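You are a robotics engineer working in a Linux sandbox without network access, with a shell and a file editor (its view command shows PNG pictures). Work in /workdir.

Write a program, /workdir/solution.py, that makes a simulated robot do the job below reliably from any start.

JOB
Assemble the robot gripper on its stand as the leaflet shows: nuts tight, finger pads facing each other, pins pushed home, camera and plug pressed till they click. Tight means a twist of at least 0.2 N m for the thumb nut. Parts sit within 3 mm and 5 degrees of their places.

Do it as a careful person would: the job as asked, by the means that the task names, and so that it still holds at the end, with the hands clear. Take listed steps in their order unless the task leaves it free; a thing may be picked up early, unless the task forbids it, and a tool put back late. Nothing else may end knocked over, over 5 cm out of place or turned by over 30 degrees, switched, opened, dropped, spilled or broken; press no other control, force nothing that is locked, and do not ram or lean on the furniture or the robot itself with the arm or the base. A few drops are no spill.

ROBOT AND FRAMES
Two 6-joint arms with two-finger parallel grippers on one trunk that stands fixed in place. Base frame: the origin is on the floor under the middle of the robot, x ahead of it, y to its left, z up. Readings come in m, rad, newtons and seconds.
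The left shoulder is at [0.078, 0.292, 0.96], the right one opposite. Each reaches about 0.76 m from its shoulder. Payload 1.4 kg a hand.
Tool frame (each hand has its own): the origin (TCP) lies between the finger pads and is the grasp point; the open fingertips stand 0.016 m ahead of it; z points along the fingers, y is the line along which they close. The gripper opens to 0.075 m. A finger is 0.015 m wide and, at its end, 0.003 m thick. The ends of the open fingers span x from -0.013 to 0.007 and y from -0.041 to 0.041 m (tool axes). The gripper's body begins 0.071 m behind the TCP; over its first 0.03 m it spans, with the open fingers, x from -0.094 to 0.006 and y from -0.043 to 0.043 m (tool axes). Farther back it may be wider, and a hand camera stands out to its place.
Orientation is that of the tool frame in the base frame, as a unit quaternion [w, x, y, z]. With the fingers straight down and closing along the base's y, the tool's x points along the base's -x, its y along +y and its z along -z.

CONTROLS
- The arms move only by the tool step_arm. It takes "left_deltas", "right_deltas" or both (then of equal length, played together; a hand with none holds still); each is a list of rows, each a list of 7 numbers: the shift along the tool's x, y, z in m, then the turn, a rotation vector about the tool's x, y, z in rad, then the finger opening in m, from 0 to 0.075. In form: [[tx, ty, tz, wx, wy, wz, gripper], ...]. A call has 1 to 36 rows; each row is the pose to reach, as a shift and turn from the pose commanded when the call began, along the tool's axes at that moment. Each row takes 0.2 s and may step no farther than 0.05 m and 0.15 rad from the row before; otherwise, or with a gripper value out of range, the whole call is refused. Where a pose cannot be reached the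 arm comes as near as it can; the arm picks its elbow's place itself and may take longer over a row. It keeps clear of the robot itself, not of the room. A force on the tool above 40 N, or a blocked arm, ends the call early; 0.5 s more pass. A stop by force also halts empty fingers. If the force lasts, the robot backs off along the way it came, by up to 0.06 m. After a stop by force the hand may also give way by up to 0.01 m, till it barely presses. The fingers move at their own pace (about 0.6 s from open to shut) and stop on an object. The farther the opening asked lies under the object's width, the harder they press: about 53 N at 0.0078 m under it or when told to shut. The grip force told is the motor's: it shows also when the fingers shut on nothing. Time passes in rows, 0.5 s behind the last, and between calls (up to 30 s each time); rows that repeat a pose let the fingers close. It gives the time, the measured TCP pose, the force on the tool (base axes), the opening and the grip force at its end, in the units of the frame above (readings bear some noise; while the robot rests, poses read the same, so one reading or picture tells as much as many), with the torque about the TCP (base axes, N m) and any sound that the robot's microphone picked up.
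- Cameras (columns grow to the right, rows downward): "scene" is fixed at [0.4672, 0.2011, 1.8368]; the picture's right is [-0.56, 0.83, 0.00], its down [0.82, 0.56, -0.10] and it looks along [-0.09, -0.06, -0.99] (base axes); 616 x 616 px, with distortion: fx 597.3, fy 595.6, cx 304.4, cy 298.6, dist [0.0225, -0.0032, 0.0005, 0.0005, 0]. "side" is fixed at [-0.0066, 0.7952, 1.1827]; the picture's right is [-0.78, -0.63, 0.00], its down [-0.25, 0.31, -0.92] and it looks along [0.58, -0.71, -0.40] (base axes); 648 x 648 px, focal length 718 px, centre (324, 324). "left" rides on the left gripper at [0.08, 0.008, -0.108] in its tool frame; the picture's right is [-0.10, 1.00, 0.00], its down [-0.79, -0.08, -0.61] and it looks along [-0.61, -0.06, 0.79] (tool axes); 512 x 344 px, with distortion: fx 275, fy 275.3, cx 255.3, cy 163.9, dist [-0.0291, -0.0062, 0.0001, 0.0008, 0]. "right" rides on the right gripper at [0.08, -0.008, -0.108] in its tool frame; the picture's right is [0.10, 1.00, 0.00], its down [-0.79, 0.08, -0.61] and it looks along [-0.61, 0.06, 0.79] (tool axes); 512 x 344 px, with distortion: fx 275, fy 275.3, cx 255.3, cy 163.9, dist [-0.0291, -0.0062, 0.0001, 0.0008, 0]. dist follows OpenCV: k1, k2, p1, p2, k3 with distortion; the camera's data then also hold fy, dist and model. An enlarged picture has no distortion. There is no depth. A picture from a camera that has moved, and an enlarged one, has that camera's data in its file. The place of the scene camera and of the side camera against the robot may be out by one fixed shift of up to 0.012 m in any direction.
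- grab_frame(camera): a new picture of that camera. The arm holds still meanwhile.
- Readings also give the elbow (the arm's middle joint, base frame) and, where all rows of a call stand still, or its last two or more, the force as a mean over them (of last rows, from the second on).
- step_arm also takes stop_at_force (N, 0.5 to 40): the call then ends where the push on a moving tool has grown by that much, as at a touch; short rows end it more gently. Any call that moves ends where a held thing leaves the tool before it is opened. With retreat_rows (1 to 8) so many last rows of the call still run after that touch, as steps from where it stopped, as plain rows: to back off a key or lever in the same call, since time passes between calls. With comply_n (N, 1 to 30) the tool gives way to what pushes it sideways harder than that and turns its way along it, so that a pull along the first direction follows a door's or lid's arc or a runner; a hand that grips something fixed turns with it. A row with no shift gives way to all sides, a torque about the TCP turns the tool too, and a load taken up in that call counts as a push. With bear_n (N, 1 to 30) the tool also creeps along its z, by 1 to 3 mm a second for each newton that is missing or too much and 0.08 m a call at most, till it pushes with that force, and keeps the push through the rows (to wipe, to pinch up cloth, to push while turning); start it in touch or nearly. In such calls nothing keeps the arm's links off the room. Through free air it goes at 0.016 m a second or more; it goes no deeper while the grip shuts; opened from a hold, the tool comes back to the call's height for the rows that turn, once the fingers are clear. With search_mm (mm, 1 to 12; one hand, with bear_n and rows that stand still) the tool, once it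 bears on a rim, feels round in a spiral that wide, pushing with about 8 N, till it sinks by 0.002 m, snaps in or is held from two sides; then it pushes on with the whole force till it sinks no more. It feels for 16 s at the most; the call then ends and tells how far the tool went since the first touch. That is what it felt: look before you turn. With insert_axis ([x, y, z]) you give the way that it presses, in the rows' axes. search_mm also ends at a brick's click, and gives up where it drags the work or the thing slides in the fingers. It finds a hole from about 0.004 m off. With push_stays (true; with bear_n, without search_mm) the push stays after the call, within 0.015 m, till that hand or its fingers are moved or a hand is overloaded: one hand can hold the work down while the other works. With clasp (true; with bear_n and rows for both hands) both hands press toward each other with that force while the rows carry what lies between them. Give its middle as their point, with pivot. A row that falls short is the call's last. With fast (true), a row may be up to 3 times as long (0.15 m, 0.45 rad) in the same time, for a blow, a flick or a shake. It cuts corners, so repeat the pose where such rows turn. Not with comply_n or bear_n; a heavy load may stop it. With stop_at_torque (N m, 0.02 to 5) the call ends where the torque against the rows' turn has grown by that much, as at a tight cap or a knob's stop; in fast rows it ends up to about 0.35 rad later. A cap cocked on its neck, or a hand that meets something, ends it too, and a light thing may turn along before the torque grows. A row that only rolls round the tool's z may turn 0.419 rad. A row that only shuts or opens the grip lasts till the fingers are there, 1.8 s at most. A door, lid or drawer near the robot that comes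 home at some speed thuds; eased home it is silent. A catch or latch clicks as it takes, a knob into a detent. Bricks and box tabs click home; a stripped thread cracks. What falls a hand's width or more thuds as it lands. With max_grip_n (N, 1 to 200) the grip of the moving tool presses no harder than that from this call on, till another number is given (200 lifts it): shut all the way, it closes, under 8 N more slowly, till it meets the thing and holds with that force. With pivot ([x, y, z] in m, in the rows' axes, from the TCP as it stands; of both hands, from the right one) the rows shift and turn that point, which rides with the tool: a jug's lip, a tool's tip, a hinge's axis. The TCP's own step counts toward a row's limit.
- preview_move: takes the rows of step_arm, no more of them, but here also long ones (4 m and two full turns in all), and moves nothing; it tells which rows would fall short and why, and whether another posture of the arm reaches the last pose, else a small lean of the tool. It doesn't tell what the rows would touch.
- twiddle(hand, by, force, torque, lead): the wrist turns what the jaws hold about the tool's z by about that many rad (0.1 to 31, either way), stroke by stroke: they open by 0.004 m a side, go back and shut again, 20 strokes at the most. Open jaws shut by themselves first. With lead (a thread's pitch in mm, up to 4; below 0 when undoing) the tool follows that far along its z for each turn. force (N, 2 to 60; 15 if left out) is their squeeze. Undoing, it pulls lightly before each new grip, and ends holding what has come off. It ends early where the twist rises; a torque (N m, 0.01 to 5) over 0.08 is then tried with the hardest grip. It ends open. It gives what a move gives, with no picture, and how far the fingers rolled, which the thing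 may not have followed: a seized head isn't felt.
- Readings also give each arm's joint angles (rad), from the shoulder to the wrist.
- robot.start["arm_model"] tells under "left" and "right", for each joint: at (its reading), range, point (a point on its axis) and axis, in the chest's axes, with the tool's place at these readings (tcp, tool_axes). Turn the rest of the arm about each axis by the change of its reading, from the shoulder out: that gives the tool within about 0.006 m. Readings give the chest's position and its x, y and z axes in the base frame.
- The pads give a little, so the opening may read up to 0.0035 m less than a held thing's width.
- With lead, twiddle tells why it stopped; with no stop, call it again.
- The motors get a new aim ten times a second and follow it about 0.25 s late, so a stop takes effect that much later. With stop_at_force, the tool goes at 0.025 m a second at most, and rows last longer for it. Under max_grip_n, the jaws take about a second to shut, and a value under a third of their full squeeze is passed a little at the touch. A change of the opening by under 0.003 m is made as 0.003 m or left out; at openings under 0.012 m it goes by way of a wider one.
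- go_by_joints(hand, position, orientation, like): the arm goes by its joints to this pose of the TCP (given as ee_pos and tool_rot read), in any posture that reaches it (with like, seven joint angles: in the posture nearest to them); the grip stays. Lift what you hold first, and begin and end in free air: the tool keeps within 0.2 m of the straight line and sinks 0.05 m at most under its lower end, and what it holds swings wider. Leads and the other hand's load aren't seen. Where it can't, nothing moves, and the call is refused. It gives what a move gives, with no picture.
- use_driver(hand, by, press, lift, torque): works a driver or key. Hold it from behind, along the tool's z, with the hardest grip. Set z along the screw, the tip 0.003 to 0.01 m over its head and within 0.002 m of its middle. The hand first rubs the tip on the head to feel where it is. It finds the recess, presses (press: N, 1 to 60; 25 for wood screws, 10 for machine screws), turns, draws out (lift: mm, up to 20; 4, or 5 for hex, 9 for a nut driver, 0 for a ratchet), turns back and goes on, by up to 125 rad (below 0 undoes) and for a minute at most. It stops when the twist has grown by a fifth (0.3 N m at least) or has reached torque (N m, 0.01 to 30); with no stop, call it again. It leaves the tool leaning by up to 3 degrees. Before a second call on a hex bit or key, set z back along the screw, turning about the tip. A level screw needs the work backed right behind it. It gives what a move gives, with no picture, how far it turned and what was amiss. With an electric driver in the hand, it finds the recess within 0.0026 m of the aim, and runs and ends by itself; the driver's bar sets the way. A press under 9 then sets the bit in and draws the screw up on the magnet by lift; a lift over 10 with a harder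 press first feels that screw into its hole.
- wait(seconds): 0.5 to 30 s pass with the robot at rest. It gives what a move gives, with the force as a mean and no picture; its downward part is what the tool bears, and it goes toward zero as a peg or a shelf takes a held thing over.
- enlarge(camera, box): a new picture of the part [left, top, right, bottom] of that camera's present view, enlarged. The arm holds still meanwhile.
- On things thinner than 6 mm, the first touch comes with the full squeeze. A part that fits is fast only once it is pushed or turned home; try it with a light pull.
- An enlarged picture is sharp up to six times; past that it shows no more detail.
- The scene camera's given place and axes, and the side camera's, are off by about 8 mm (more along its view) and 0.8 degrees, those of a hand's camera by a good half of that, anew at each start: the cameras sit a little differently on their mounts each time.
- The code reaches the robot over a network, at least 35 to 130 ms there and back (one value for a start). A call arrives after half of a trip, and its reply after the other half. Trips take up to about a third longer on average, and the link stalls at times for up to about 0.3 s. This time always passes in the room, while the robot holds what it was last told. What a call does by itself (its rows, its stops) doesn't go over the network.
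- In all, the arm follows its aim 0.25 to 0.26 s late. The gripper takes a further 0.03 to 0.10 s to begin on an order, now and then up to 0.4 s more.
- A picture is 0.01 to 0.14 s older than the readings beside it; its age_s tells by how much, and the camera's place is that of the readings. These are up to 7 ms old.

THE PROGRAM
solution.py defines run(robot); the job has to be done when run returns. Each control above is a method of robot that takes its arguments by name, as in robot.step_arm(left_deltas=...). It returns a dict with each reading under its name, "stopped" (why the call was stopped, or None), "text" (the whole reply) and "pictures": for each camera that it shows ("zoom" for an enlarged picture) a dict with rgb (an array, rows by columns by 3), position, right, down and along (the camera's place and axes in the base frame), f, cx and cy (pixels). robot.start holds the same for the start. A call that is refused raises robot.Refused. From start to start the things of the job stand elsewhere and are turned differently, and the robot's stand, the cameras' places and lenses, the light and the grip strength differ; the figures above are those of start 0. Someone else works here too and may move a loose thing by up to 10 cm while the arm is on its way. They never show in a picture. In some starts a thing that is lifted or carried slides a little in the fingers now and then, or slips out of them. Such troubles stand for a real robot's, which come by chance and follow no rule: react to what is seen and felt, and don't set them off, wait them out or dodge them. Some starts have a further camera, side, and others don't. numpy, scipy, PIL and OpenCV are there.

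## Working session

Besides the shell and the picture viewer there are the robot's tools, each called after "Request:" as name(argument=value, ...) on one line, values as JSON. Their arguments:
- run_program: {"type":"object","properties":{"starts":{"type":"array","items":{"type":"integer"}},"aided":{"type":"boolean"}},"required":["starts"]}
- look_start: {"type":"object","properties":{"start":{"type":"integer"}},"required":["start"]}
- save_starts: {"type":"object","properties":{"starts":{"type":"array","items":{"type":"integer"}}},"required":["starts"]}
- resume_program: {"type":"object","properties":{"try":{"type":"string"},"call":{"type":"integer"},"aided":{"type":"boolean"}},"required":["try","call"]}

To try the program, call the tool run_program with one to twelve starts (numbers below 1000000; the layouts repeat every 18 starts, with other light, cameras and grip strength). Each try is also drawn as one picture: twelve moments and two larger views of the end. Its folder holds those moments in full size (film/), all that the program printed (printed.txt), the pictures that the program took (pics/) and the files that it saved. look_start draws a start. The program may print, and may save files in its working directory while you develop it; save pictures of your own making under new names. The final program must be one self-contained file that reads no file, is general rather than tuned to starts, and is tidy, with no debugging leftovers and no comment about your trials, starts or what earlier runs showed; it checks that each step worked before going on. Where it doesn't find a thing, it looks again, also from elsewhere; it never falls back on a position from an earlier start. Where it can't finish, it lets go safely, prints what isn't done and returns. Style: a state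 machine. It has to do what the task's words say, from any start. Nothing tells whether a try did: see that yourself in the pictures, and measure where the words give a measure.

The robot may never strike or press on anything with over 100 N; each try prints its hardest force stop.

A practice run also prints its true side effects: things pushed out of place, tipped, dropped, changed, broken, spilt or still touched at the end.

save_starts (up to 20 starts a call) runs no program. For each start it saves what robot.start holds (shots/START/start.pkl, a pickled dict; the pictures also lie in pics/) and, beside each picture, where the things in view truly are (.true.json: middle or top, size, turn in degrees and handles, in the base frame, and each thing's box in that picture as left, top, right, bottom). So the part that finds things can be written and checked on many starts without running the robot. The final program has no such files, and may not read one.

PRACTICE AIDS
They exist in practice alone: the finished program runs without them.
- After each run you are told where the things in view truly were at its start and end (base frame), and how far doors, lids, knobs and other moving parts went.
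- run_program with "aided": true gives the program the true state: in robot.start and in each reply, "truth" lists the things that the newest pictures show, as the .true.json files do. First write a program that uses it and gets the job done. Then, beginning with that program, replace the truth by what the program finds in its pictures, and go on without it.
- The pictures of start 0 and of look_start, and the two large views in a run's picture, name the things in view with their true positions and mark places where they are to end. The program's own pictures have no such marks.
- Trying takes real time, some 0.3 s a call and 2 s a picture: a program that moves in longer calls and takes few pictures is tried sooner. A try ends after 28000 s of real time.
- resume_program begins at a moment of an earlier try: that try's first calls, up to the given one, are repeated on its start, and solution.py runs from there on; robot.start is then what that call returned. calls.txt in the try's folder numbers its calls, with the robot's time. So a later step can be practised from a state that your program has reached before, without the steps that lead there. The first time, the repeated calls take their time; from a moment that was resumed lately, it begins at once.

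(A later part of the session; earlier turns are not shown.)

```bash
cd /workdir; cat src/k_plan.py
```

```text
# ---------------------------------------------------------------- planning

GAP = 3.5 * MM


def shifted(way, T):
    return pose(way) @ T


def crowding(clearances, wanted):
    """What it costs to come as near as that to hard things and to piles."""
    hard, piles = clearances[:2]
    return (2 * ramp(hard, wanted, 0) ** 2 + 30 * ramp(hard, 1.5 * MM, -2 * MM) ** 2 + np.where(hard < -2 * MM, 1e3, 0)
            + 2 * ramp(piles, wanted, 0) ** 2 + 12 * ramp(piles, 0, -0.01))


def strain(room):
    """What it costs to come as near as that to the arm's limits."""
    return np.where(room > 0.04, 1.2 * ramp(room, 0.25, 0.04) ** 2, 1e3)


def route(world, hand, goal, opening=0.0):
    """The corners of a clear way through the joints' space to some joint readings, and its cost."""
    load = hand.held and apply(hand.held.local, hand.held.shape.cloud[::2])

    def leg(a, b):
        if (key := (a.tobytes(), b.tobytes())) not in legs:
            postures = hand.spaced([a, b], 0.015)
            hard, piles, top = world.clearance(*hand.balls(postures, max(opening, hand.opening), load), hand.held)
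            costs = 1 + 6 * crowding((np.minimum(hard, top), piles), 0.03)
            if hand.held:
                costs += 3 * ~world.room.on_bench(hand.kinematics.frames(postures)[-1][:, :3, 3], 0.04)
            legs[key] = 0.015 * costs.sum()
        return legs[key]

    def ways_out(q):
        fold = np.array([q[0], *folded(0)[1:5], q[5]])
        lifted, room = hand.kinematics.solve(np.array([pose(EZ * h) for h in (0.04, 0.1)]) @ hand.kinematics.frames(q)[-1])
        ways = [[]] + [[q + s * (fold - q)] for s in (0.25, 0.5, 1)]
        return ways + [[lifted[0]] + way for way in ways[:3]] * bool(room[0] > 0.02) + [[lifted[1]]] * bool(room[1] > 0.02)

    legs, best = {}, (np.inf, None)
    paths = [[hand.q, *out, *back[::-1], goal] for out in ways_out(hand.q) for back in ways_out(goal)]
    tips = [hand.kinematics.frames(np.array(path))[-1][:, :3, 3] for path in paths]
    lengths = [np.linalg.norm(np.diff(tip, axis=0), axis=1).sum() for tip in tips]
    for k in np.argsort(lengths):
        cost = 0.0
        for a, b in zip(paths[k], paths[k][1:]):
            cost += leg(a, b) if max(cost, lengths[k]) < best[0] else np.inf
        best = min(best, (cost, paths[k]), key=lambda entry: entry[0])
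    return best[1], best[0]


def view_posture(world, hand, target, distance, azimuth=None):
    """Joint readings from which the hand's camera has a point in view (along an azimuth, if given), and a cost."""
    aim = rot(EY * -20 * DEG) @ EZ
    R = np.array([hand_down(yaw * DEG) @ rot(EY * tilt * DEG) for yaw in range(-180, 180, 15) for tilt in range(-30, 25, 10)])
    scales = np.repeat([1, 1.2, 1.45, 1.75], len(R))
    T = np.tile(np.eye(4), (len(scales), 1, 1))
    T[:, :3, :3] = np.tile(R, (4, 1, 1))
    sight = T[:, :3, :3] @ aim
    T[:, :3, 3] = target - sight * distance * scales[:, None] - T[:, :3, :3] @ hand.mount[:3, 3]
    q, room = hand.reach(T)
    cost = strain(room - 0.06) + 3 * (scales - 1) + 2 * (sight[:, 2] + 0.8) ** 2 + 0.1 * np.abs(q - hand.q).sum(1)
    if azimuth is not None:
        cost += 3 * np.linalg.norm(sight[:, :2] - 0.6 * rot(EZ * azimuth)[:2, 0], axis=1)
    order = np.argsort(cost)[:80]
    hard, piles, top = world.clearance(*hand.balls(q[order], OPEN))
    cost = cost[order] + 3 * crowding((np.minimum(hard - 0.02, top - 0.05), piles), 0.04)
    return q[order[cost.argmin()]], cost.min()


def way_out(world, thing):
    """How to lift a part: straight up, or first along the bench if something stands over it."""
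    X = apply(thing.T, thing.shape.cloud[::3])
    ways = np.array([rot(EZ * k * 30 * DEG) @ EX * far * MM for far in (0, 8, 16, 24, 32) for k in range(12 if far else 1)])
    paths = [[X + way * s + EZ * h * MM for s, h in ((0.5, 4), (1, 4), (1, 15), (1, 25), (1, 35))] for way in ways]
    hard = world.clearance(np.reshape(paths, (len(ways), -1, 3)), 0.0, thing)[0]
    return ways[np.argmin(np.linalg.norm(ways, axis=1) / 0.01 + 20 * ramp(hard, 3 * MM, -6 * MM))] + EZ * 0.035


def span(shape, T):
    """The opening that takes in what lies between the jaws of a shape with the pose T in the tool's frame."""
    x, y, z = apply(T, shape.cloud).T / MM
    within = (z < TIP + 1) & (x < 9) & (x > np.interp(-z, -JAW_LEVELS[:, 0], JAW_LEVELS[:, 1]) - 3)
    return 2 * np.abs(y[within]).max(initial=0) * MM


class Grasps:
    """Ways to hold a part: the tool's pose in its frame, the width, the way to draw back, a cost."""

    def __init__(self, kind, rows):
        self.pose, self.width, self.cost = (np.array(column) for column in zip(*rows))
        clouds = [apply(inv(G), kind.shape.cloud) for G in self.pose]
        self.back = np.array([(TIP + 14) * MM - X[np.abs(X[:, 0]) < 0.03, 2].min(initial=0.01) for X in clouds]).clip(0, 0.06)
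        self.balls = np.array([apply(G, GRIPPER.balls(w + 2 * GAP)[:, :3]) for G, w, _ in rows], np.float32)
        self.radii = GRIPPER.balls(OPEN)[:, 3]


@functools.lru_cache(None)
def ways_to_hold(kind):
    rows = []
    for axis, width, middle, dislike in kind.grips:
        snug, wide = GRIPPER.balls((width + 2) * MM), GRIPPER.jaws((width + 14) * MM)
        for y in (axis, -axis):
            for turn in np.arange(36) * 10 * DEG:
                z = rot(y * turn) @ (EX if axis[2] else -EZ)
                for depth in (3.5, 5, 7, 10, 13):
                    G = pose(np.array(middle) * MM, np.stack([np.cross(y, z), y, z], 1)) @ pose((EZ * (depth - TIP) - EX) * MM)
                    if (kind.shape.distance(apply(G, snug[:, :3])) - 1.5 * snug[:, 3]).min() > 0.3 * MM:
                        cramped = ramp(kind.shape.distance(apply(G, wide)).min(), 6.5 * MM, 0)
                        rows.append((G, width * MM, dislike + 1.2 * ramp(depth, 11, 3) ** 2 + 8 * cramped ** 2))
    return rows


class Place:
    """Where a part may be taken or left: poses that come to the same, the way out, what to do there, costs."""

    def __init__(self, poses, out, turns=(), push=0.0, cost=0.0):
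        self.poses, self.out, self.turns, self.push = poses, out, turns, push
        self.costs = np.broadcast_to(cost, len(poses))

    def tool_poses(self, T, G, back):
        """The tool at the place, on the way out with the part, drawn back without it, and turned."""
        at, drawn = T @ G, np.array(G)
        drawn[..., :3, 3] -= G[..., :3, 2] * np.asarray(back)[..., None]
        return np.stack([at, shifted(self.out, at), T @ drawn] + [T @ turned(EZ * a) @ G for a in self.turns], -3)


class Plan:
    """The cheapest way to bring a part to a place: which hand takes it how, and where it goes next.

    Where no grasp suits both ends, the part is set down once or twice on the way and taken anew. `ghosts` will
    be there by the time the part goes in; with `aside` it is set down first, out of their way.
    """

    def __init__(self, world, thing, step, banned=(), ghosts=(), aside=False):
        self.world, self.thing, self.step, self.banned, self.ghosts, self.aside = world, thing, step, banned, ghosts, aside
        self.places, self.entries, self.cost, self.checked = [], [], np.zeros(0), np.zeros(0, bool)
        holder = next((hand for hand in world.hands if hand.held is thing), None)
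        self.grasps = Grasps(thing.kind, ways_to_hold(thing.kind) + ([(inv(thing.local), holder.opening + MM, 0)] if holder else []))
        if holder:
            self.places.append(None)
            self.entries.append((0, world.hands.index(holder), len(self.grasps.pose) - 1, thing.T))
            self.cost, self.checked = np.zeros(1), np.ones(1, bool)
        elif thing.parent:
            self._add([step.place()])
        else:
            skews = np.array([0] if thing.kind.spin == 0 and abs(thing.T[2, 2]) > 0.9 else [0, 8, -8, 16, -16, 28, -28, 40, -40])
            T = thing.T @ turned(EZ * math.atan2(-thing.T[2, 0], thing.T[2, 1]) * (thing.kind.spin == 0))
            poses = [turned(EZ * skew * DEG, thing.middle) @ T @ twin for skew in skews for twin in thing.kind.twins()]
            self._add([Place(poses, way_out(world, thing), cost=np.repeat(skews, len(poses) // len(skews)) ** 2 / 80)])
        self._add([step.place()])
        self.total, chain = self._search()
        if self.total > 7 and (holder or not thing.parent):
            self._add(self._rests())
            self.total, chain = self._search()
        if chain:
            (_, hand, grasp, start), (place, _, _, self.end) = self.entries[chain[0]], self.entries[chain[1]]
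            self.hand, self.final, self.skew = world.hands[hand], place == 1, inv(thing.T) @ start
            self.grasp, self.width, self.back = self.grasps.pose[grasp], self.grasps.width[grasp], self.grasps.back[grasp]

    def _add(self, places):
        grasps, costs = self.grasps, [self.cost]
        for place in places:
            for T, extra in zip(place.poses, place.costs):
                down = -grasps.pose[:, :3, 2] @ T[2, :3]
                ids = np.flatnonzero((down > -0.1) & (np.abs(grasps.pose[:, :3, 1] @ T[2, :3]) < 0.75))
                floor = min(BENCH - T[2, 3], (self.thing.shape.cloud @ T[2, :3]).min())
                top = (grasps.balls[ids] @ T[2, :3].astype(np.float32) - grasps.radii).min(1) - floor
                ids, top = ids[top > 0.4 * MM], top[top > 0.4 * MM]
                if not len(ids):
                    continue
                poses = place.tool_poses(T, grasps.pose[ids], grasps.back[ids])
                base = (extra + grasps.cost[ids] / 2 + 0.6 * ramp(top, 3 * MM, 0) ** 2 + (8 if place.turns else 0.8) * (1 - down[ids])
                        + 6 * (grasps.pose[ids, :3, 1] @ T[2, :3]) ** 2)
                for k, hand in enumerate(self.world.hands):
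                    q, room = hand.reach(poses)
                    cost = base + strain(room.min(1)) * (8 if place.turns else 3 if place.push else 1)
                    if place.push:
                        cost += 4 * ramp(place.push * hand.lever(q[:, 0], T), 0.5 * WRIST, 2.5 * WRIST)
                    for other, tool in self.banned:
                        alike = np.abs(poses[:, 0, :3] - tool[:3]) < [0.3, 0.3, 0.3, 0.03]
                        cost += 3 * (other is hand) * alike.all((1, 2))
                    self.entries += [(len(self.places), k, g, T) for g in ids[cost < 100]]
                    costs.append(cost[cost < 100])
            self.places.append(place)
        self.cost = np.concatenate(costs)
        self.checked = np.concatenate([self.checked, np.zeros(len(self.cost) - len(self.checked), bool)])

    def _rests(self):
        """Free places on the bench to set the part down in."""
        world, kind = self.world, self.thing.kind
        spots = np.stack(np.meshgrid(np.arange(0.2, 0.62, 0.015), np.arange(-0.5, 0.5, 0.015), [BENCH + 0.01]), -1)
        spots = spots.reshape(-1, 3)
        spots = spots[world.room.on_bench(spots, 0.03 + 0.3 * kind.radius)]
        free = np.minimum(*world.clearance(spots[:, None] + EZ * [[0], [0.03]], 0.0, self.thing, 0.08)[:2])
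        beside = np.abs(apply(inv(world.stand.T), spots)[:, :2] - [0, -0.025]) - [0.09, 0.075]
        free = np.minimum(free, np.linalg.norm(beside.clip(0), axis=1))
        away = np.array([np.linalg.norm((spots - hand.kinematics.foot)[:, :2], axis=1) for hand in world.hands])
        worth = free.clip(None, 0.07) - 0.3 * (away.min(0) - 0.42).clip(0) - 0.1 * (away.max(0) - 0.45).clip(0)
        places = []
        for _ in range(8):
            spot = spots[worth.argmax()]
            worth[np.linalg.norm(spots - spot, axis=1) < 0.06] = -1
            for up in kind.set_downs:
                upright = abs(up[2]) == 1
                for yaw in np.arange(1 if upright and not kind.spin else 12 // (kind.spin if upright else 1)) * 30 * DEG:
                    T = kind.resting(up, yaw, spot)
                    places.append(Place([T @ twin for twin in kind.twins()], EZ * 0.035, cost=2.0))
        return places

    def _search(self):
        """Find the cheapest chain of entries, checking for room only those that promise to be part of it."""
        if not self.entries:
            return np.inf, None
        place, hand, grasp = np.array([entry[:3] for entry in self.entries]).T
        hold = hand * len(self.grasps.pose) + grasp
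        for _ in range(400):
            resting, rounds = np.where(np.arange(len(self.places)) == 0, 0, np.inf), []
            for k in range(3 if len(self.places) > 2 else 1):
                taken, held = resting[place] + self.cost, np.full(2 * len(self.grasps.pose), np.inf)
                np.minimum.at(held, hold, taken)
                left, resting = held[hold] + self.cost, np.full(len(self.places), np.inf)
                np.minimum.at(resting, place, left)
                resting[:2 if self.aside and k == 0 else 1] = np.inf
                rounds.append((resting[1], taken, left))
            last = int(np.argmin([entry[0] for entry in rounds]))
            if rounds[last][0] > 60:
                break
            chain, at = [], 1
            for _, taken, left in rounds[last::-1]:
                leave = np.where(place == at, left, np.inf).argmin()
                take = np.where(hold == hold[leave], taken, np.inf).argmin()
                chain, at = [take, leave] + chain, place[take]
            if self.checked[chain].all():
                return rounds[last][0], chain
            for k, entry in enumerate(chain):
                if not self.checked[entry]:
                    rivals = np.flatnonzero((place == place[entry]) & ~self.checked)
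                    rivals = rivals[np.argsort(rounds[k // 2][2][rivals] if k % 2 else self.cost[rivals])[:8]]
                    self._check(np.union1d(rivals, entry))
        return np.inf, None

    def _unseen(self, hand, T, tool):
        """The share of the part at T that other things hide from the hand's camera."""
        solids = [solid for thing in (*self.world.things, *self.ghosts) if thing is not self.thing
                  and np.linalg.norm(thing.middle - T[:3, 3]) < 0.15 for solid in moved(thing.shape.solids, thing.T)]
        return hidden(apply(T, self.thing.shape.cloud[::3]), (tool @ hand.mount)[:3, 3], solids).mean()

    def _check(self, ids):
        balls, shape = [], self.thing.shape
        for k in ids:
            place, hand, grasp, T = self.entries[k]
            hand, opening = self.world.hands[hand], self.grasps.width[grasp] + 2 * GAP
            poses = self.places[place].tool_poses(T, self.grasps.pose[grasp], self.grasps.back[grasp])
            poses = np.concatenate([poses, [between(poses[0], other, 0.4) for other in poses[1:]]])
            if place == 0:
                opening += max(span(shape, inv(poses[0]) @ self.thing.T) - span(shape, inv(poses[0]) @ T), 0)
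                self.cost[k] += 1e3 * (opening > OPEN) + 3 * self._unseen(hand, T, poses[2])
            balls.append(hand.balls(hand.reach(poses)[0], opening, at=poses))
            if place == 1:
                out = pose(self.places[1].out * 0.8)
                self.cost[k] += 8 * self._unseen(hand, out @ T, out @ poses[0])
            if place > 1:
                spot = apply(T, self.thing.shape.cloud)
                self.cost[k] += crowding(self.world.clearance(spot[None], 6 * MM, self.thing), 0.01)[0]
                self.cost[k] += 1e3 * (not self.world.room.on_bench(spot, 0.005).all())
        ghosts = () if self.aside and place == 0 else self.ghosts
        clear = self.world.clearance(np.concatenate([X for X, _ in balls]), balls[0][1], self.thing, ghosts=ghosts)
        turning = place == 1 and len(self.step.turns) > 0
        self.cost[ids] += crowding([d.reshape(len(ids), -1).min(1) for d in clear], 0.009) * (1 + 2 * turning)
        self.checked[ids] = True
```

```bash
cd /workdir; cat src/e_parts.py
```

```text
# ---------------------------------------------------------------- the parts

BENCH = 0.72
FRONT = rot(EX * math.pi / 2)


class Kind:
    """One kind of part: its shape, the axes that can point up at rest, and where it can be gripped.

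    `spin` tells how many turns about its z leave it looking the same (0: it is round). A grip is the closing
    axis, the width there (mm), the middle of the grip (mm) and how much less it is liked.
    """

    def __init__(self, name, shape, colour, count, spin, rests, rare_rests=(), grips=(), set_downs=()):
        self.name, self.shape, self.colour, self.count, self.spin = name, shape, colour, count, spin
        self.rests, self.rare_rests, self.grips = list(rests), list(rare_rests), list(grips)
        self.set_downs = list(set_downs or rests)
        low, high = shape.cloud.min(0), shape.cloud.max(0)
        self.middle, self.size = (low + high) / 2, high - low
        self.radius = np.linalg.norm(self.size) / 2

    def resting(self, up, yaw, spot):
        """The pose on the bench with the axis `up` upward and the middle over `spot`."""
        tip = np.cross(up, EZ)
        R = rot(EZ * yaw) @ rot(unit(tip) * math.acos(up[2]) if tip.any() else EX * math.acos(up[2]))
        middle = R @ self.middle
        return pose([spot[0] - middle[0], spot[1] - middle[1], BENCH - (self.shape.cloud @ R[2]).min()], R)

    def twins(self):
        """The turns about its z that change nothing."""
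        count = self.spin or 24
        return [turned(EZ * 2 * math.pi * k / count) for k in range(count)]


PLATE = dict(ends=(0.3, 1), creases=(0, 1, 0))


def stand_shape():
    shape = Shape(1.5).box((110, 80, 6), (0, 0, 3), BLACK, fillet=0.8, ends=(0.5, 1))
    for x, y in ((1, 1), (1, -1), (-1, 1), (-1, -1)):
        shape.hole(7.5, (46.2 * x, 31 * y, 6.2), METAL, dark_inside=False)
    shape.rod(57.5, 6, 25, BLACK, ends=(0, 0.5))
    shape.box((140, 43.8, 9.8), (0, 0, 36.9), METAL, fillet=0.6, ends=(0.6, 1), creases=(0, 0.6, 0))
    for x in (-57, 57):
        shape.rod(5.8, 41.8, 83.7, METAL, at=(x, 0), fillet=1.2, ends=(0, 1))
    return shape


def spacer_shape():
    shape = Shape(1.5).box((140, 44, 12), (0, 0, 6), WHITE, 6.4, 0.4, **PLATE)
    return shape.hole(6, (-57, 0, 11.2), WHITE).hole(6, (57, 0, 11.2), WHITE)


def bracket_shape():
    shape = Shape(1.5).box((140, 44, 10), (0, 0, 5), BLUE, 6.4, 0.6, ends=(0.6, 1), creases=(0, 0.4, 0))
    shape.hole(7.6, (-57, 0, 10), BLUE).hole(7.6, (57, 0, 10), BLUE)
    shape.box((51.4, 54.7, 10), (0, -48.35, 5), BLUE, ends=(0.6, 1), creases=(0, 0.4, 0))
    return shape.mark((26, 16), (0, -56, 10), BLUE)


def body_shape():
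    shape = Shape(1.5).box((140, 44, 7.7), (0, 0, 3.85), BLACK, 6.2, 0.6)
    shape.hole(7.4, (-57, 0, 7.7), BLACK).hole(7.4, (57, 0, 7.7), BLACK)
    shape.box((57.6, 44, 42), (0, 0, 25), BLACK, fillet=3.8, ends=(0, 1))
    shape.patch((44.6, 20.7), (0, -22.1, 26.6), WHITE, FRONT).patch((44.6, 20.7), (0, 22.1, 26.6), WHITE, FRONT.T)
    for x in (-17, 17):
        shape.box((20.1, 29.9, 20), (x, 0, 56), METAL, fillet=0.3, creases=(0, 0.4, 0.3))
        shape.mark((10.4, 14.6), (x, 0, 66), METAL)
        shape.hole(4.8, (x, -15, 57.1), METAL, R=FRONT).hole(4.8, (x, 15, 57.1), METAL, R=FRONT.T)
    return shape


def nut_shape():
    shape = Shape().rod(20, 0, 5, BRASS, ends=(0.5, 0), creases=(0.6, 0, 0)).hole(8, (0, 0, 0), BRASS, R=FRONT @ FRONT)
    return shape.rod(25.8, 5, 26, BRASS, ends=(0.5, 1), creases=(0.6, 0.6, 0)).hole(6.6, (0, 0, 26), BRASS)


def finger_shape():
    shape = Shape().box((9.8, 14, 20), (0, 0, 10), METAL, fillet=0.6, ends=(1, 0), creases=(0.2, 0, 0.2))
    shape.hole(5.8, (0, -7, 10), METAL, R=FRONT).hole(5.8, (0, 7, 10), METAL, R=FRONT.T)
    shape.box((13.8, 18.1, 48.4), (0, 0, 44.2), METAL, fillet=1.2, creases=(0.1, 0.5, 0.2))
    return shape.box((4, 16.3, 27), (7.9, 0, 53.5), BLUE, fillet=0.8)


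def pin_shape():
    return Shape().box((15, 15, 22), (0, 0, 41), RED, fillet=2.5).rod(5, 0, 30, METAL, fillet=0.8, ends=(1, 0))


def camera_shape():
    shape = Shape().box((24.2, 14.2, 9), (0, 0, -4.5), BLACK, fillet=1.0, ends=(1, 0))
    shape.box((52.1, 32.1, 26), (0, 0, 13), YELLOW, 4, 1.2).hole(12.2, (15, 0, 26), YELLOW)
    return shape.rod(20, 26, 30.8, BLACK, at=(-11, 0), fillet=0.6)


def plug_shape():
    shape = Shape().rod(9.9, 0, 8.5, METAL, fillet=0.8, ends=(1, 0)).rod(14.8, 8.5, 19.4, METAL, fillet=0.3)
    return shape.rod(14.2, 19.4, 32.9, ORANGE, fillet=3.2, ends=(0, 1))


def tray_shape():
    shape = Shape(1.5).box((170, 44, 12), (0, 0, 6), WHITE, 4, 0.6, **PLATE).mark((26, 16), (36, 0, 12), WHITE)
    return shape.mark((11.5, 15.5), (-66, 0, 12), WHITE).mark((11.5, 15.5), (-22, 0, 12), WHITE)


def holder_shape():
    return Shape().box((28, 28, 10), (0, 0, 5), WHITE, 4, **PLATE).hole(10.7, (0, 0, 10), WHITE)


STAND = Kind("stand", stand_shape(), METAL, 1, 2, [EZ])
TRAY = Kind("tray", tray_shape(), WHITE, 1, 1, [EZ])
HOLDER = Kind("holder", holder_shape(), WHITE, 1, 4, [EZ])
SPACER = Kind("spacer plate", spacer_shape(), WHITE, 1, 2, [EZ], [EY], [(EY, 44, (0, 0, 6), 0), (EY, 44, (25, 0, 6), 0.5)])
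BRACKET = Kind("camera bracket", bracket_shape(), BLUE, 1, 1, [EZ], [],
               [(EY, 44, (x, 0, 5), abs(x) / 15 - 2.6) for x in (-47, -40, 40, 47)] + [(EX, 52, (0, y, 5), 0.5) for y in (-38, -45)])
BODY = Kind("gripper body", body_shape(), BLACK, 1, 2, [EZ], [EY],
            [(EY, 44, (0, 0, 34), 0), (EX, 58, (0, 0, 34), 0.2)])
NUT = Kind("thumb nut", nut_shape(), BRASS, 2, 0, [EZ], [-EZ, EY], [(EX, 26, (0, 0, 16), 0)], [EZ, EY])
FINGER = Kind("padded finger", finger_shape(), BLUE, 2, 1, [EZ, EY, -EY, EX], [-EZ, -EX],
              [(EY, 18, (0, 0, 56), 0), (EX, 17, (1.5, 0, 57), 0.2)], [EZ, EY, -EY])
PIN = Kind("lock pin", pin_shape(), RED, 2, 4, [EY], [-EZ], [(EX, 15, (0, 0, 43), 0)])
CAMERA = Kind("wrist camera", camera_shape(), YELLOW, 1, 1, [EY, -EY], [EZ, EX, -EX],
              [(EX, 52, (0, 0, 13), 0), (EY, 32, (0, 0, 14), 0)], [EY, -EY, EZ])
PLUG = Kind("link plug", plug_shape(), ORANGE, 1, 0, [EY], [EZ, -EZ],
            [(EX, 14.5, (0, 0, 22), 0), (EZ, 33, (0, 0, 16.5), 4)], [EY, EZ])
COLLAR = Shape().rod(20, 30.9, 31, METAL, ends=(0, 1), creases=(0, 1, 0))
OVER = turned(EX * math.pi, EZ * 15.5 * MM)
LOOKALIKES = [[BRACKET], [BODY], [TRAY, SPACER], [CAMERA], [PIN], [HOLDER, NUT], [PLUG], [FINGER]]
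```

```bash
cd /workdir; cat src/m_job.py
```

```text
# ---------------------------------------------------------------- moving and looking

SEEN, SURE = 0.33, 0.15


class Worker:
    """The robot's skills."""

    def __init__(self, robot):
        self.robot, self.world, self.hand = robot, World(robot), None

    def park(self, hand):
        corners = route(self.world, hand, folded(hand.q[0]))[0] if self.world.room else [hand.q, folded(hand.q[0])]
        hand.follow(hand.spaced(corners + [folded(-1.05)]))
        self.hand = None

    def travel(self, hand, q, opening=None):
        """Go to some joint readings by a clear way. Only one hand is over the bench at a time."""
        if self.hand is not hand:
            if self.hand:
                self.park(self.hand)
            self.hand = hand
            hand.follow(hand.spaced([hand.q, folded(q[0])]))
        corners, cost = route(self.world, hand, q, opening or 0)
        log('route', len(corners), f'{cost:.1f}')
        hand.follow(hand.spaced(corners), opening)

    def settle(self, hand, goal, near, slack=2.5 * MM):
        """Move on till the readings tell that the tool is at a pose; the joints' friction makes it fall short."""
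        sag, misses = hand.sag, []
        while len(misses) < 4 and apart(hand.tool.T, goal) > near:
            hand.go(goal)
            misses.append(difference(goal, hand.tool.T)[:3])
        if len(misses) == 4 and np.linalg.norm(np.mean(misses[2:], 0)) > near + slack:
            hand.sag = sag
            raise Mishap("something holds the hand back")

    def look(self, hand, *things):
        return [self.world.watch(self.world.eyes[hand], thing) for thing in things]

    def servo(self, hand, goal, things, near, slack=2.5 * MM):
        """Look and move in turns till the tool is at goal(), which follows what is learnt."""
        for _ in range(3):
            merits = self.look(hand, *things)
            log('servo', off(hand.tool.T, goal()))
            if apart(hand.tool.T, goal()) < near:
                break
            self.settle(hand, goal(), near, slack)
        return merits

    def view(self, target, distance, azimuth=None, hand=None):
        """Bring the camera of the handier hand to where it has a point in view, and return that hand."""
        options = [(*view_posture(self.world, other, target, distance, azimuth), other)
                   for other in ([hand] if hand else self.world.hands)]
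        q, cost, hand = min(options, key=lambda option: option[1] + (option[2] is not self.hand))
        if cost > 20:
            return None
        self.travel(hand, q, OPEN)
        self.world.take_bearings(self.world.eyes[hand])
        return hand

    def look_round(self, hand):
        """Learn all that a hand's camera shows from where it is."""
        world, eye = self.world, self.world.eyes[hand]
        self.look(hand, *world.things)
        world.room.see(world.picture(eye), eye.frame.T)
        world.things = [thing for thing in world.things if thing.trust > -0.25 or thing.fitted]

    def search(self, eye, groups, **how):
        """Look for the things that are still missing, and keep a spare guess of each kind."""
        world = self.world
        for kinds in groups:
            missing = {kind: kind.count - sum(thing.kind is kind and thing.trust > -0.05 for thing in world.things)
                       for kind in kinds}
            if max(missing.values()) > 0:
                for merit, kind, T in world.candidates(eye, kinds, 4 + 3 * sum(map(abs, missing.values())), **how):
                    if missing[kind] > 0 or missing[kind] == 0 and kind.count > 1 and merit > 0.38:
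                        missing[kind] -= 1
                        world.add(eye, kind, T)

    def neighbours(self, thing, count=2):
        """Well-known things next to one; seeing them too tells more exactly where a camera is."""
        others = [other for other in self.world.things if other is not thing and (other.trust > SURE or other.fitted)]
        return sorted(others, key=lambda other: np.linalg.norm(other.middle - thing.middle) - other.kind.radius)[:count]

    def widest(self, thing, width, T, back):
        """The opening that keeps the jaws clearest of a part and of all else as they go in or out at a pose."""
        openings, costs = np.minimum(width + np.array([5, 7, 11, 16, 22, 30, 40]) * MM, OPEN), []
        for opening in openings:
            X = np.vstack([apply(T @ pose(-EZ * s * back), GRIPPER.jaws(opening)) for s in (0, 0.3, 0.6)])
            hard, piles, top = self.world.clearance(X, 0.0, thing)
            own = thing.shape.distance(apply(inv(thing.T), X)).min()
            gaps = np.array([hard, piles + 5 * MM, 2 * top + 9 * MM, own, (opening - width) / 2])
            costs.append(np.exp(-gaps / (3 * MM)).sum())
        return openings[np.argmin(costs)]

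    def farthest(self, hand, T, back, more, opening):
        """How far the empty hand can be drawn back from a pose: by `back`, and by up to `more` where there is room."""
        backs = back + np.linspace(0, more, 5)
        poses = np.array([T @ pose(-EZ * s) for s in backs])
        q, room = hand.reach(poses)
        clear = np.min(self.world.clearance(*hand.balls(q, opening, at=poses)), 0)
        return backs[max(np.cumprod((room > 0.05) & (clear > min(0.01, clear[0] - MM))).sum() - 1, 0)]

    def grasp(self, hand, thing, grasp, width, skew=pose()):
        """From just behind a part: go in, shut the jaws, and tell whether they hold it as they should."""
        def goal(back=0.0):
            return thing.T @ skew @ grasp @ pose(-EZ * back)

        opening = hand.asked
        hand.go(goal(3 * MM), step=0.008)
        self.servo(hand, goal, [thing], 1.2 * MM, 4.5 * MM)
        hand.grip(0, push=0)
        if not -3.5 * MM < hand.opening - width < 2.5 * MM:
            hand.grip(opening, push=0)
            return False
        local = inv(nudge(grasp, -difference(inv(thing.T @ skew) @ hand.tool.T, grasp) * [1, 0, 1, 0, 1, 0]))
        thing.reset(hand.tool, local, in_jaws(local, 1.2))
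        hand.held = thing
        return True

    def recheck(self, hand):
        """Look at the held part, which should sit in the jaws as believed. Returns how well it showed."""
        before = hand.held.local
        merit = self.world.examine(self.world.eyes[hand], hand.held)
        if apart(before, hand.held.local) > 4 * MM:
            raise Mishap(f"the {hand.held.kind.name} has shifted in the jaws")
        return merit

    def let_go(self, hand, back):
        """Open the jaws and draw them back."""
        thing, hand.held = hand.held, None
        hand.grip(self.widest(thing, hand.opening + MM, hand.tool.T, back), push=0)
        thing.attach(None)
        hand.go(hand.tool.T @ pose(-EZ * back), step=0.008)


# ---------------------------------------------------------------- the job

class Job(Worker):
    """The state machine. Each state is a method that does one thing, checks it and returns the next state."""

    def __init__(self, robot):
        super().__init__(robot)
        self.steps, self.step, self.plan = leaflet(), None, None
        self.banned, self.sought, self.lost_at, self.taken_from = [], set(), None, None
        self.engaged, self.pushed, self.mishaps = False, 0, 0

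    def loose(self, kind):
        """The parts of a kind that still have to be fitted, the surest first."""
        things = [thing for thing in self.world.things if thing.kind is kind and not thing.fitted]
        return sorted(things, key=lambda thing: -thing.trust)[:sum(s.kind is kind and not s.done for s in self.steps)]

    def lacking(self, kind):
        sure = [thing for thing in self.loose(kind) if thing.trust > SURE]
        return len(sure) < sum(step.kind is kind and not step.done for step in self.steps)

    def fitted(self):
        return [step.thing for step in self.steps[::-1] if step.done]

    def lose(self, thing):
        self.lost_at = thing.middle * [1, 1, 0] + EZ * BENCH
        self.world.things.remove(thing)
        self.sought.discard(thing.kind)
        return self.choose

    # ---- finding the parts

    def find_stand(self):
        world = self.world
        for hand in world.hands:
            self.park(hand)
        for eye in (world.scene, *world.eyes.values()):
            if eye.hand:
                eye.hand.follow(eye.hand.spaced([eye.hand.q, folded(0.5)]))
            found = world.candidates(eye, [STAND], 9)
            if eye.hand:
                self.park(eye.hand)
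            if found:
                T = found[0][2]
                T = STAND.resting(EZ, heading(T[:3, 0]) + math.pi * (T[0, 1] < 0), apply(T, STAND.middle))
                world.stand = self.steps[0].thing = Thing(world.belief, STAND, T)
                world.stand.fitted = True
                world.things.append(world.stand)
                world.watch(world.scene, world.stand)
                world.room = Room(T, world.picture(world.scene), world.scene.frame.T)
                return self.survey
        return self.finish

    def survey(self):
        """See the bench from above and from three sides with each hand; this also tells how the arms err."""
        world, T = self.world, self.world.stand.T
        self.search(world.scene, LOOKALIKES)
        for hand in world.hands:
            for along, back, turn in ((0.05, -0.06, -5), (-0.05, -0.04, -65), (0.22, -0.06, 45)):
                target = apply(T, [-hand.side * along, back, 0.02])
                if self.view(target, 0.38, heading(T[:3, 1]) + hand.side * turn * DEG, hand):
                    world.watch_jaws(hand)
                    self.look_round(hand)
                    self.search(world.eyes[hand], LOOKALIKES)
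        return self.choose

    def viewpoints(self):
        """Take up one view after another of where a part may be; yields the eye and how to search with it."""
        world, room, near = self.world, self.world.room, self.lost_at
        if near is not None:
            yield world.scene, dict(near=near)
            for azimuth in (None, 0.8, -0.8):
                if hand := self.view(near, 0.3, azimuth):
                    yield world.eyes[hand], dict(near=near)
        spots = [apply(room.T, [u, -0.03, 0]) for u in np.arange(room.low[0] + 0.1, room.high[0], 0.2)]
        spots.sort(key=lambda spot: np.linalg.norm(spot - (world.stand.middle if near is None else near)))
        for turn in (0, 0.9, -0.9):
            if self.hand:
                self.park(self.hand)
            yield world.scene, {}
            for spot in spots:
                if hand := self.view(spot, 0.3, heading(room.T[:3, 1]) + turn):
                    yield world.eyes[hand], {}

    def find(self):
        """Search for the first kind of part that is lacking, and take a close look at each doubtful find."""
        world = self.world
        kind = next(step.kind for step in self.steps if self.lacking(step.kind) and step.kind not in self.sought)
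        group = [kinds for kinds in LOOKALIKES if kind in kinds]
        views, inspected = self.viewpoints(), []
        while self.lacking(kind):
            doubtful = [thing for thing in self.loose(kind) if inspected.count(thing) < 2 and -0.12 < thing.trust <= SURE]
            if doubtful:
                thing = doubtful[0]
                azimuth = 0.6 - 1.2 * inspected.count(thing)
                inspected.append(thing)
                if hand := self.view(thing.middle, 0.16 + thing.kind.radius, azimuth):
                    self.look(hand, *self.neighbours(thing))
                    world.examine(world.eyes[hand], thing)
            elif (view := next(views, None)) is not None:
                eye, how = view
                if eye.hand:
                    self.look_round(eye.hand)
                stack = next((step for step in self.steps[:4] if not step.done), self.steps[4]).seat[2, 3]
                for rise in (0, 0.011, stack) if eye.hand else (0,):
                    self.search(eye, group, thorough=True, rise=rise, **how)
            else:
                self.sought.add(kind)
                break
        self.lost_at = None
        return self.choose

    def look_in_seat(self):
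        """A part that is missing may have slipped into its seat."""
        todo = [step for step in self.steps if not step.done]
        thing = Thing(self.world.belief, todo[0].kind, todo[0].goal())
        self.world.things.append(thing)
        for step in [step for step in todo if step.kind is thing.kind]:
            for step.out in (0.0, step.depth / 2):
                if self.gauge(step, thing) is not None and (plan := Plan(self.world, thing, step)).total < np.inf:
                    self.plan = plan
                    return self.check
            step.out = step.depth
        self.world.things.remove(thing)
        return self.choose

    def check_bench(self):
        """Follow the parts that have been moved, as far as the scene camera shows them."""
        world = self.world
        for thing in [thing for thing in world.things if not thing.fitted and thing.trust > SURE]:
            trust, merit = thing.trust, world.watch(world.scene, thing)
            thing.trust = trust
            if merit is not None and merit < 0.25:
                found = world.candidates(world.scene, [thing.kind], 4, thing.middle, but=thing)
                if found and found[0][0] > 0.45:
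                    world.lay(thing, found[0][2])
                    world.watch(world.scene, thing)
        for thing in world.things:
            if thing.trust > SURE and np.linalg.norm(thing.middle - thing.explained) > 0.005:
                thing.explained = thing.middle
                world.room.explain(thing.shape, thing.T)

    # ---- deciding

    def move_aside(self):
        """A plan to move a part that the growing assembly would hit or shut in, if there is one."""
        todo = [step for step in self.steps if not step.done]
        for k, step in enumerate(todo[1:], 1):
            ghosts = [Ghost(before.kind, before.goal()) for before in todo[:k]]
            for thing in self.loose(step.kind):
                X = apply(thing.T, thing.shape.cloud)
                gap = min(ghost.shape.distance(apply(inv(ghost.T), X)).min() for ghost in ghosts)
                if gap < 0.08 and thing.trust > SURE and np.linalg.norm(thing.middle - thing.settled) > 0.01:
                    later = Plan(self.world, thing, step, (), ghosts).total if gap > 0.01 else np.inf
                    if later > 8 and (plan := Plan(self.world, thing, step, self.banned, ghosts, True)).total < later - 1:
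                        return plan
                    thing.settled = thing.middle
        return None

    def make_way(self, things):
        """A plan to move a part that lies next to one of those that can't be taken, if there is one."""
        plans = [Plan(self.world, other, step, self.banned, aside=True) for step in self.steps if not step.done
                 for other in self.loose(step.kind) if other.trust > SURE and other not in things
< truncated lines 302-401 >
...and, lambda: over(4 * MM), [thing], 1.5 * MM, 0.02)
        hand.go(over(0), step=0.002, push=hand.pushing(-2 * EZ, thing.middle))
        log('down', off(plan.end, thing.T))
        T = shifted((thing.middle - apply(plan.end, thing.kind.middle)) * [1, 1, 0], plan.end)
        self.let_go(hand, plan.back)
        self.world.lay(thing, T)
        merit = self.world.examine(self.world.eyes[hand], thing)
        return self.lose(thing) if merit is not None and merit < SEEN else self.choose

    # ---- fitting a part

    def tool_for(self, out, aside=pose()):
        """The tool's pose that holds the part so far out of its seat."""
        return self.plan.step.goal(out) @ aside @ inv(self.plan.thing.local)

    def push(self, force):
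        return self.plan.hand.pushing(-force * self.plan.step.goal()[:3, 2], self.plan.thing.T[:3, 3])

    def offset(self):
        return difference(self.plan.step.goal(), self.plan.thing.T)

    def clicked(self):
        return 0 < self.plan.step.clicks <= sum(hand.clicks for hand in self.world.hands)

    def bring(self):
        """Bring the part over its seat."""
        plan, step, hand, thing = self.plan, self.plan.step, self.plan.hand, self.plan.thing
        twin = min(thing.kind.twins(), key=lambda twin: apart(plan.end @ twin, step.goal()))
        thing.shift_by(twin)
        plan.grasp, plan.end, self.taken_from = inv(twin) @ plan.grasp, step.goal(), self.taken_from @ twin
        self.travel(hand, hand.readings_for(self.tool_for(step.depth + 0.015)))
        merit = self.recheck(hand)
        if merit is not None and merit < 0.25:
            return self.put_back
        self.look(hand, *self.fitted())
        return self.enter

    def peck(self, spot):
        """Try the part on its seat, so far off the middle, and harder if it may be going in. Returns where it touched."""
        step, hand = self.plan.step, self.plan.hand
        aside, clear = pose([*spot, 0]), step.depth + 3 * MM
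        hand.go(self.tool_for(clear, pose(self.offset()[:3] * [1, 1, 0])), self.tool_for(clear, aside), step=0.004)
        if np.linalg.norm(self.offset()[:2] - spot) > 0.8 * MM:
            hand.go(self.tool_for(clear, aside))
        hand.go(self.tool_for(step.depth - 2 * MM, aside), step=0.002, push=0)
        touch, self.pushed = self.offset()[:2], 3
        hand.go(self.tool_for(step.depth - 2 * MM, aside), push=self.push(self.pushed))
        log('at peck', spot / MM, touch / MM, off(step.goal(), self.plan.thing.T))
        if 2.2 * MM < step.depth - self.offset()[2] < 6 * MM and np.linalg.norm(self.offset()[:2] - spot) < 5 * MM:
            self.bear(step.depth - 6 * MM, max(4, 0.4 * step.push), pose([*touch, 0]))
            log('at more', off(step.goal(), self.plan.thing.T))
        return touch

    def enter(self):
        """Start the part into its seat by pecks; each miss tells where the seat is not."""
        step, hand, thing = self.plan.step, self.plan.hand, self.plan.thing
        spots = np.moveaxis(np.mgrid[-24:25, -24:25], 0, -1) * 0.25 * MM
        for doubt in (1.3 * MM, 1.8 * MM, 2.5 * MM):
            hand.go(self.tool_for(step.depth + 4 * MM), step=0.008)
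            self.recheck(hand)
            self.look(hand, *self.fitted())
            self.servo(hand, lambda: self.tool_for(step.depth + 3 * MM), [thing, step.host.thing], 1.5 * MM)
            chance = (1 + (spots ** 2).sum(-1) / (2 * doubt) ** 2) ** -3
            for _ in range(int(6 * doubt / MM)):
                spot = spots.reshape(-1, 2)[ndimage.gaussian_filter(chance, 4, mode="constant").argmax()]
                touch = self.peck(spot)
                if np.linalg.norm(self.offset()[:2] - spot) > (4 + 0.4 * self.pushed) * MM:
                    return self.withdraw
                if (self.pushed > 3 or self.offset()[2] <= step.depth - step.lead) and self.ease():
                    return self.screw if step.kind is NUT else self.press
                chance *= 1 - 0.85 * np.exp(-(((spots - touch) ** 2).sum(-1) / (1.3 * MM) ** 2) ** 2)
            hand.go(self.tool_for(step.depth + 4 * MM, pose([*touch, 0])), step=0.004)
        return self.withdraw

    def withdraw(self):
        """Give up on this hold of the part; once it lies on the bench again it can be measured anew."""
        step, hand = self.plan.step, self.plan.hand
        hand.go(self.tool_for(step.depth + 0.015, pose(self.offset()[:3] * [1, 1, 0])), step=0.005)
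        return self.put_back

    def bear(self, out, force, aside=pose()):
        """Change the push on the part, in rows too short to pass for a blocked arm, and no more than the wrist bears."""
        hand, begin = self.plan.hand, self.pushed
        force = min(force, WRIST / hand.lever(hand.q, self.plan.step.goal()))
        forces = np.linspace(begin, force, int(abs(force - begin) / (1.2 if force > begin else 4)) + 3)[1:]
        postures = np.array([hand.readings_for(self.tool_for(out, aside))] * len(forces))
        self.pushed = 0 if hand.follow(postures, push=[self.push(each) for each in forces])["stopped"] else force

    def ease(self):
        """Take the push off again and tell whether the part is in its seat. If so, it shows where the seat is."""
        step, thing = self.plan.step, self.plan.thing
        self.bear(float(np.clip(self.offset()[2], 0, step.depth - step.lead - MM)), 0.7)
        log('at ease', off(step.goal(), thing.T))
        self.engaged = self.offset()[2] <= step.depth - step.lead
        if self.engaged:
            M = pose(self.offset()[:3] * [-1, -1, 0] @ step.seat[:3, :3].T) @ thing.seen_from(step.host.thing)[0]
            self.world.belief.learn(thing, step.host.thing, M, np.diag([1, 1, 0, 0, 0, 0]) / MM ** 2, np.zeros(6))
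        return self.engaged

    def press(self):
        """Push the part home, harder and with a little rocking if it sticks."""
        step, hand, thing = self.plan.step, self.plan.hand, self.plan.thing
        self.pushed = 1
        hand.go(self.tool_for(0), step=0.004, push=self.push(self.pushed))
        log('at', off(step.goal(), thing.T))
        for share in (1, 1.15, 1.3):
            if share > 1:
                rocking = [turned(rot(EZ * k * math.pi / 3) @ EX * 1.5 * DEG, EZ * step.depth / 2) for k in range(12)]
                self.bear(0, 5)
                hand.go(*[self.tool_for(0, aside) for aside in rocking], push=self.push(self.pushed))
            for force in np.linspace(self.pushed, share * step.push, 2 + step.push // 6)[1:]:
                self.bear(0, force)
                log('at', round(self.pushed), off(step.goal(), thing.T))
                weak = self.pushed < force
                if weak or self.clicked() or np.linalg.norm(hand.force) > 32:
                    break
            if not self.ease():
                return self.withdraw
            if self.clicked() or (weak if step.clicks else self.offset()[2] < 2 * MM):
                break
        return self.release

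    def stroke_end(self, way, opening):
        """How far the open jaws can turn round the nut in one direction, and stay clear of the body."""
        hand, turns = self.plan.hand, way * np.linspace(0, 0.85, 18)
        poses = np.array([self.tool_for(0, turned(EZ * turn)) for turn in turns])
        q, room = hand.reach(poses)
        clear = self.world.clearance(*hand.balls(q, opening, at=poses), self.plan.thing)[0]
        return turns[max(np.cumprod((room > min(0.2, room[0] - 0.03)) & (clear > min(4 * MM, clear[0] - MM))).sum() - 1, 5)]

    def arc(self, end):
        """Postures that take the hand round the nut's axis to an angle."""
        step, begin = self.plan.step, self.offset()[5]
        turns = np.linspace(begin, end, int(abs(end - begin) / 0.135) + 2)[1:]
        return np.array([self.plan.hand.readings_for(self.tool_for(step.out, turned(EZ * turn))) for turn in turns])

    def twist(self):
        """Twist the nut on a little at a time, and tell whether it stands up to well over the torque asked for."""
        hand, begin = self.plan.hand, self.offset()[5]
        for turn in np.arange(1, 6) * 3 * DEG:
            reply = hand.follow(self.arc(begin - turn)[[-1, -1]], push=0)
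            log('at twist', reply[hand.name + "_wrist_torque"], round((begin - self.offset()[5]) / DEG, 1))
            if reply[hand.name + "_wrist_torque"][2] > 1.3 * TIGHT:
                return True
        return False

    def stroke(self, end):
        """Shut the jaws on the nut and turn it to an angle. Tells whether it came tight on the way."""
        hand = self.plan.hand
        for limit in np.array([1, 1.5, 2]) * TIGHT:
            if self.offset()[5] < end + 5 * DEG:
                break
            if not hand.follow(np.vstack([[hand.q] * 2, self.arc(end)]), 0, push=0, stop_at_torque=limit)["stopped"]:
                break
            if self.twist():
                return True
        return False

    def screw(self):
        """Turn the nut down stroke by stroke till it is tight."""
        step, hand, opening = self.plan.step, self.plan.hand, self.plan.width + 9 * MM
        low, high = self.stroke_end(-1, opening), self.stroke_end(1, opening)
        log('at range', round(low / DEG), round(high / DEG))
        step.out = float(np.clip(step.out, 0, THREAD))
        hand.follow(self.arc(low), push=self.push(2))
        for _ in range(int((step.out / PITCH + 2.5) * 2 * math.pi / (high - low))):
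            hand.follow(np.vstack([[hand.q] * 2, self.arc(high)]), opening)
            self.settle(hand, self.tool_for(step.out, turned(EZ * high)), 5 * MM)
            log('at back', off(step.goal(step.out), self.plan.thing.T))
            begin = self.offset()[5]
            step.tight = self.stroke(low)
            step.out = max(step.out - PITCH * (begin - self.offset()[5]) / (2 * math.pi), 0)
            log('at stroke', round((begin - self.offset()[5]) / DEG), step.tight, off(step.goal(step.out), self.plan.thing.T))
            if step.tight:
                break
        hand.follow(np.array([hand.q] * 2), opening, push=0)
        hand.follow(self.arc(0))
        return self.release

    def release(self):
        step, hand, thing = self.plan.step, self.plan.hand, self.plan.thing
        step.out = float(np.clip(self.offset()[2], 0, step.depth)) if step.kind is not NUT else step.out
        self.let_go(hand, self.plan.back)
        self.engaged = False
        return self.check

    def gauge(self, step, thing):
        """How far a part stands out of its seat, seen from here or from elsewhere; None if it doesn't show there."""
        thing.reset(step.host.thing, step.seat @ pose(EZ * step.out), spread([0.35, 0.35, 2.5], 0.6))
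        hand, shows = self.hand, False
        for turn in (None, -0.6, 0.6):
            if turn is not None:
                hand = self.view(thing.middle, 0.17 + thing.kind.radius, heading(self.world.stand.T[:3, 1]) + turn)
            if hand:
                self.look(hand, *[other for other in self.fitted() if other is not thing])
                shows |= (self.look(hand, thing)[0] or 0) > 0.35
                log('seat', off(step.goal(), thing.T), np.sqrt(thing.doubt(step.host.thing)[2, 2]) / MM)
                if shows and thing.doubt(step.host.thing)[2, 2] < (0.7 * MM) ** 2:
                    break
        out = difference(step.goal(), thing.T)[2]
        return out if shows and out > -3 * MM else None

    def check(self):
        step, thing = self.plan.step, self.plan.thing
        out = self.gauge(step, thing)
        if out is None:
            return self.lose(thing)
        home = out < step.slack and (self.clicked() if step.clicks else step.tight or not step.turns)
        step.out, step.tries = out, step.tries + (2 if out > step.slack else 3)
        if not home and step.tries < 14:
            return self.regrip
        step.thing, thing.fitted, self.banned = thing, True, []
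        self.world.hands[0].clicks, self.world.hands[1].clicks = step.clicks, 0
        return self.choose

    def regrip(self):
        """Take hold again of a part that is not quite home, in the way that suits its seat best."""
        step, thing = self.plan.step, self.plan.thing
        if (plan := Plan(self.world, thing, step, self.banned)).total < np.inf:
            plan.grasp, plan.end, self.plan = inv(step.goal()) @ plan.end @ plan.grasp, step.goal(), plan
        plan, hand, tool = self.plan, self.plan.hand, thing.T @ self.plan.grasp
        log('PLAN regrip', hand.name, f'{plan.total:.1f}', tool[:3, 2])
        self.travel(hand, hand.readings_for(tool @ pose(-EZ * plan.back)), self.widest(thing, plan.width, tool, plan.back))
        self.world.take_bearings(self.world.eyes[hand])
        self.look(hand, *self.fitted())
        self.servo(hand, lambda: thing.T @ plan.grasp @ pose(-EZ * plan.back), [thing], 2.5 * MM)
        if not self.grasp(hand, thing, plan.grasp, plan.width):
            self.banned.append((hand, tool))
            hand.go(tool @ pose(-EZ * plan.back), step=0.008)
            return self.check
        self.engaged = True
        return self.screw if thing.kind is NUT else self.press

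    # ---- mishaps and the end

    def recover(self):
        """After a mishap: with the part still in hand, carry on with it; else get clear and look again."""
        hand = self.hand
        if hand is None:
            return self.choose if self.world.room else self.find_stand
        if hand.held and self.engaged:
            return self.release
        thing, hand.held = hand.held, None
        if thing:
            hand.grip(0, push=0)
        if thing and hand.opening > 3 * MM:
            hand.held = thing
            thing.loosen(in_jaws(thing.local, 2))
            hand.go(shifted(EZ * 0.015, hand.tool.T), step=0.008)
            return self.carry
        back = self.farthest(hand, hand.tool.T, 0.0, 0.05, hand.opening)
        at_seat = thing and np.linalg.norm(self.offset()[:3]) < self.plan.step.depth + 0.02
        if thing:
            thing.attach(None)
            self.lose(thing)
        elif self.plan:
            self.banned.append((hand, hand.tool.T))
        self.engaged = False
        hand.go(hand.tool.T @ pose(-EZ * back), step=0.01)
        return self.look_in_seat if at_seat else self.choose

    def finish(self):
        hand = self.hand
        if hand and hand.held:
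            return self.release if self.engaged else self.put_back
        if hand:
            self.park(hand)
        return None

    def work(self, state):
        """Go from state to state till the job is done or given up."""
        while state and self.mishaps < 40:
            try:
                state = STATE(self, state)
            except (Mishap, self.robot.Refused) as mishap:
                log('MISHAP', mishap)
                self.mishaps += 1
                state = self.recover if self.mishaps < 30 else self.finish
        for step in self.steps:
            if not step.done:
                print(f"Not done: the {step.kind.name} is not fitted.")
```

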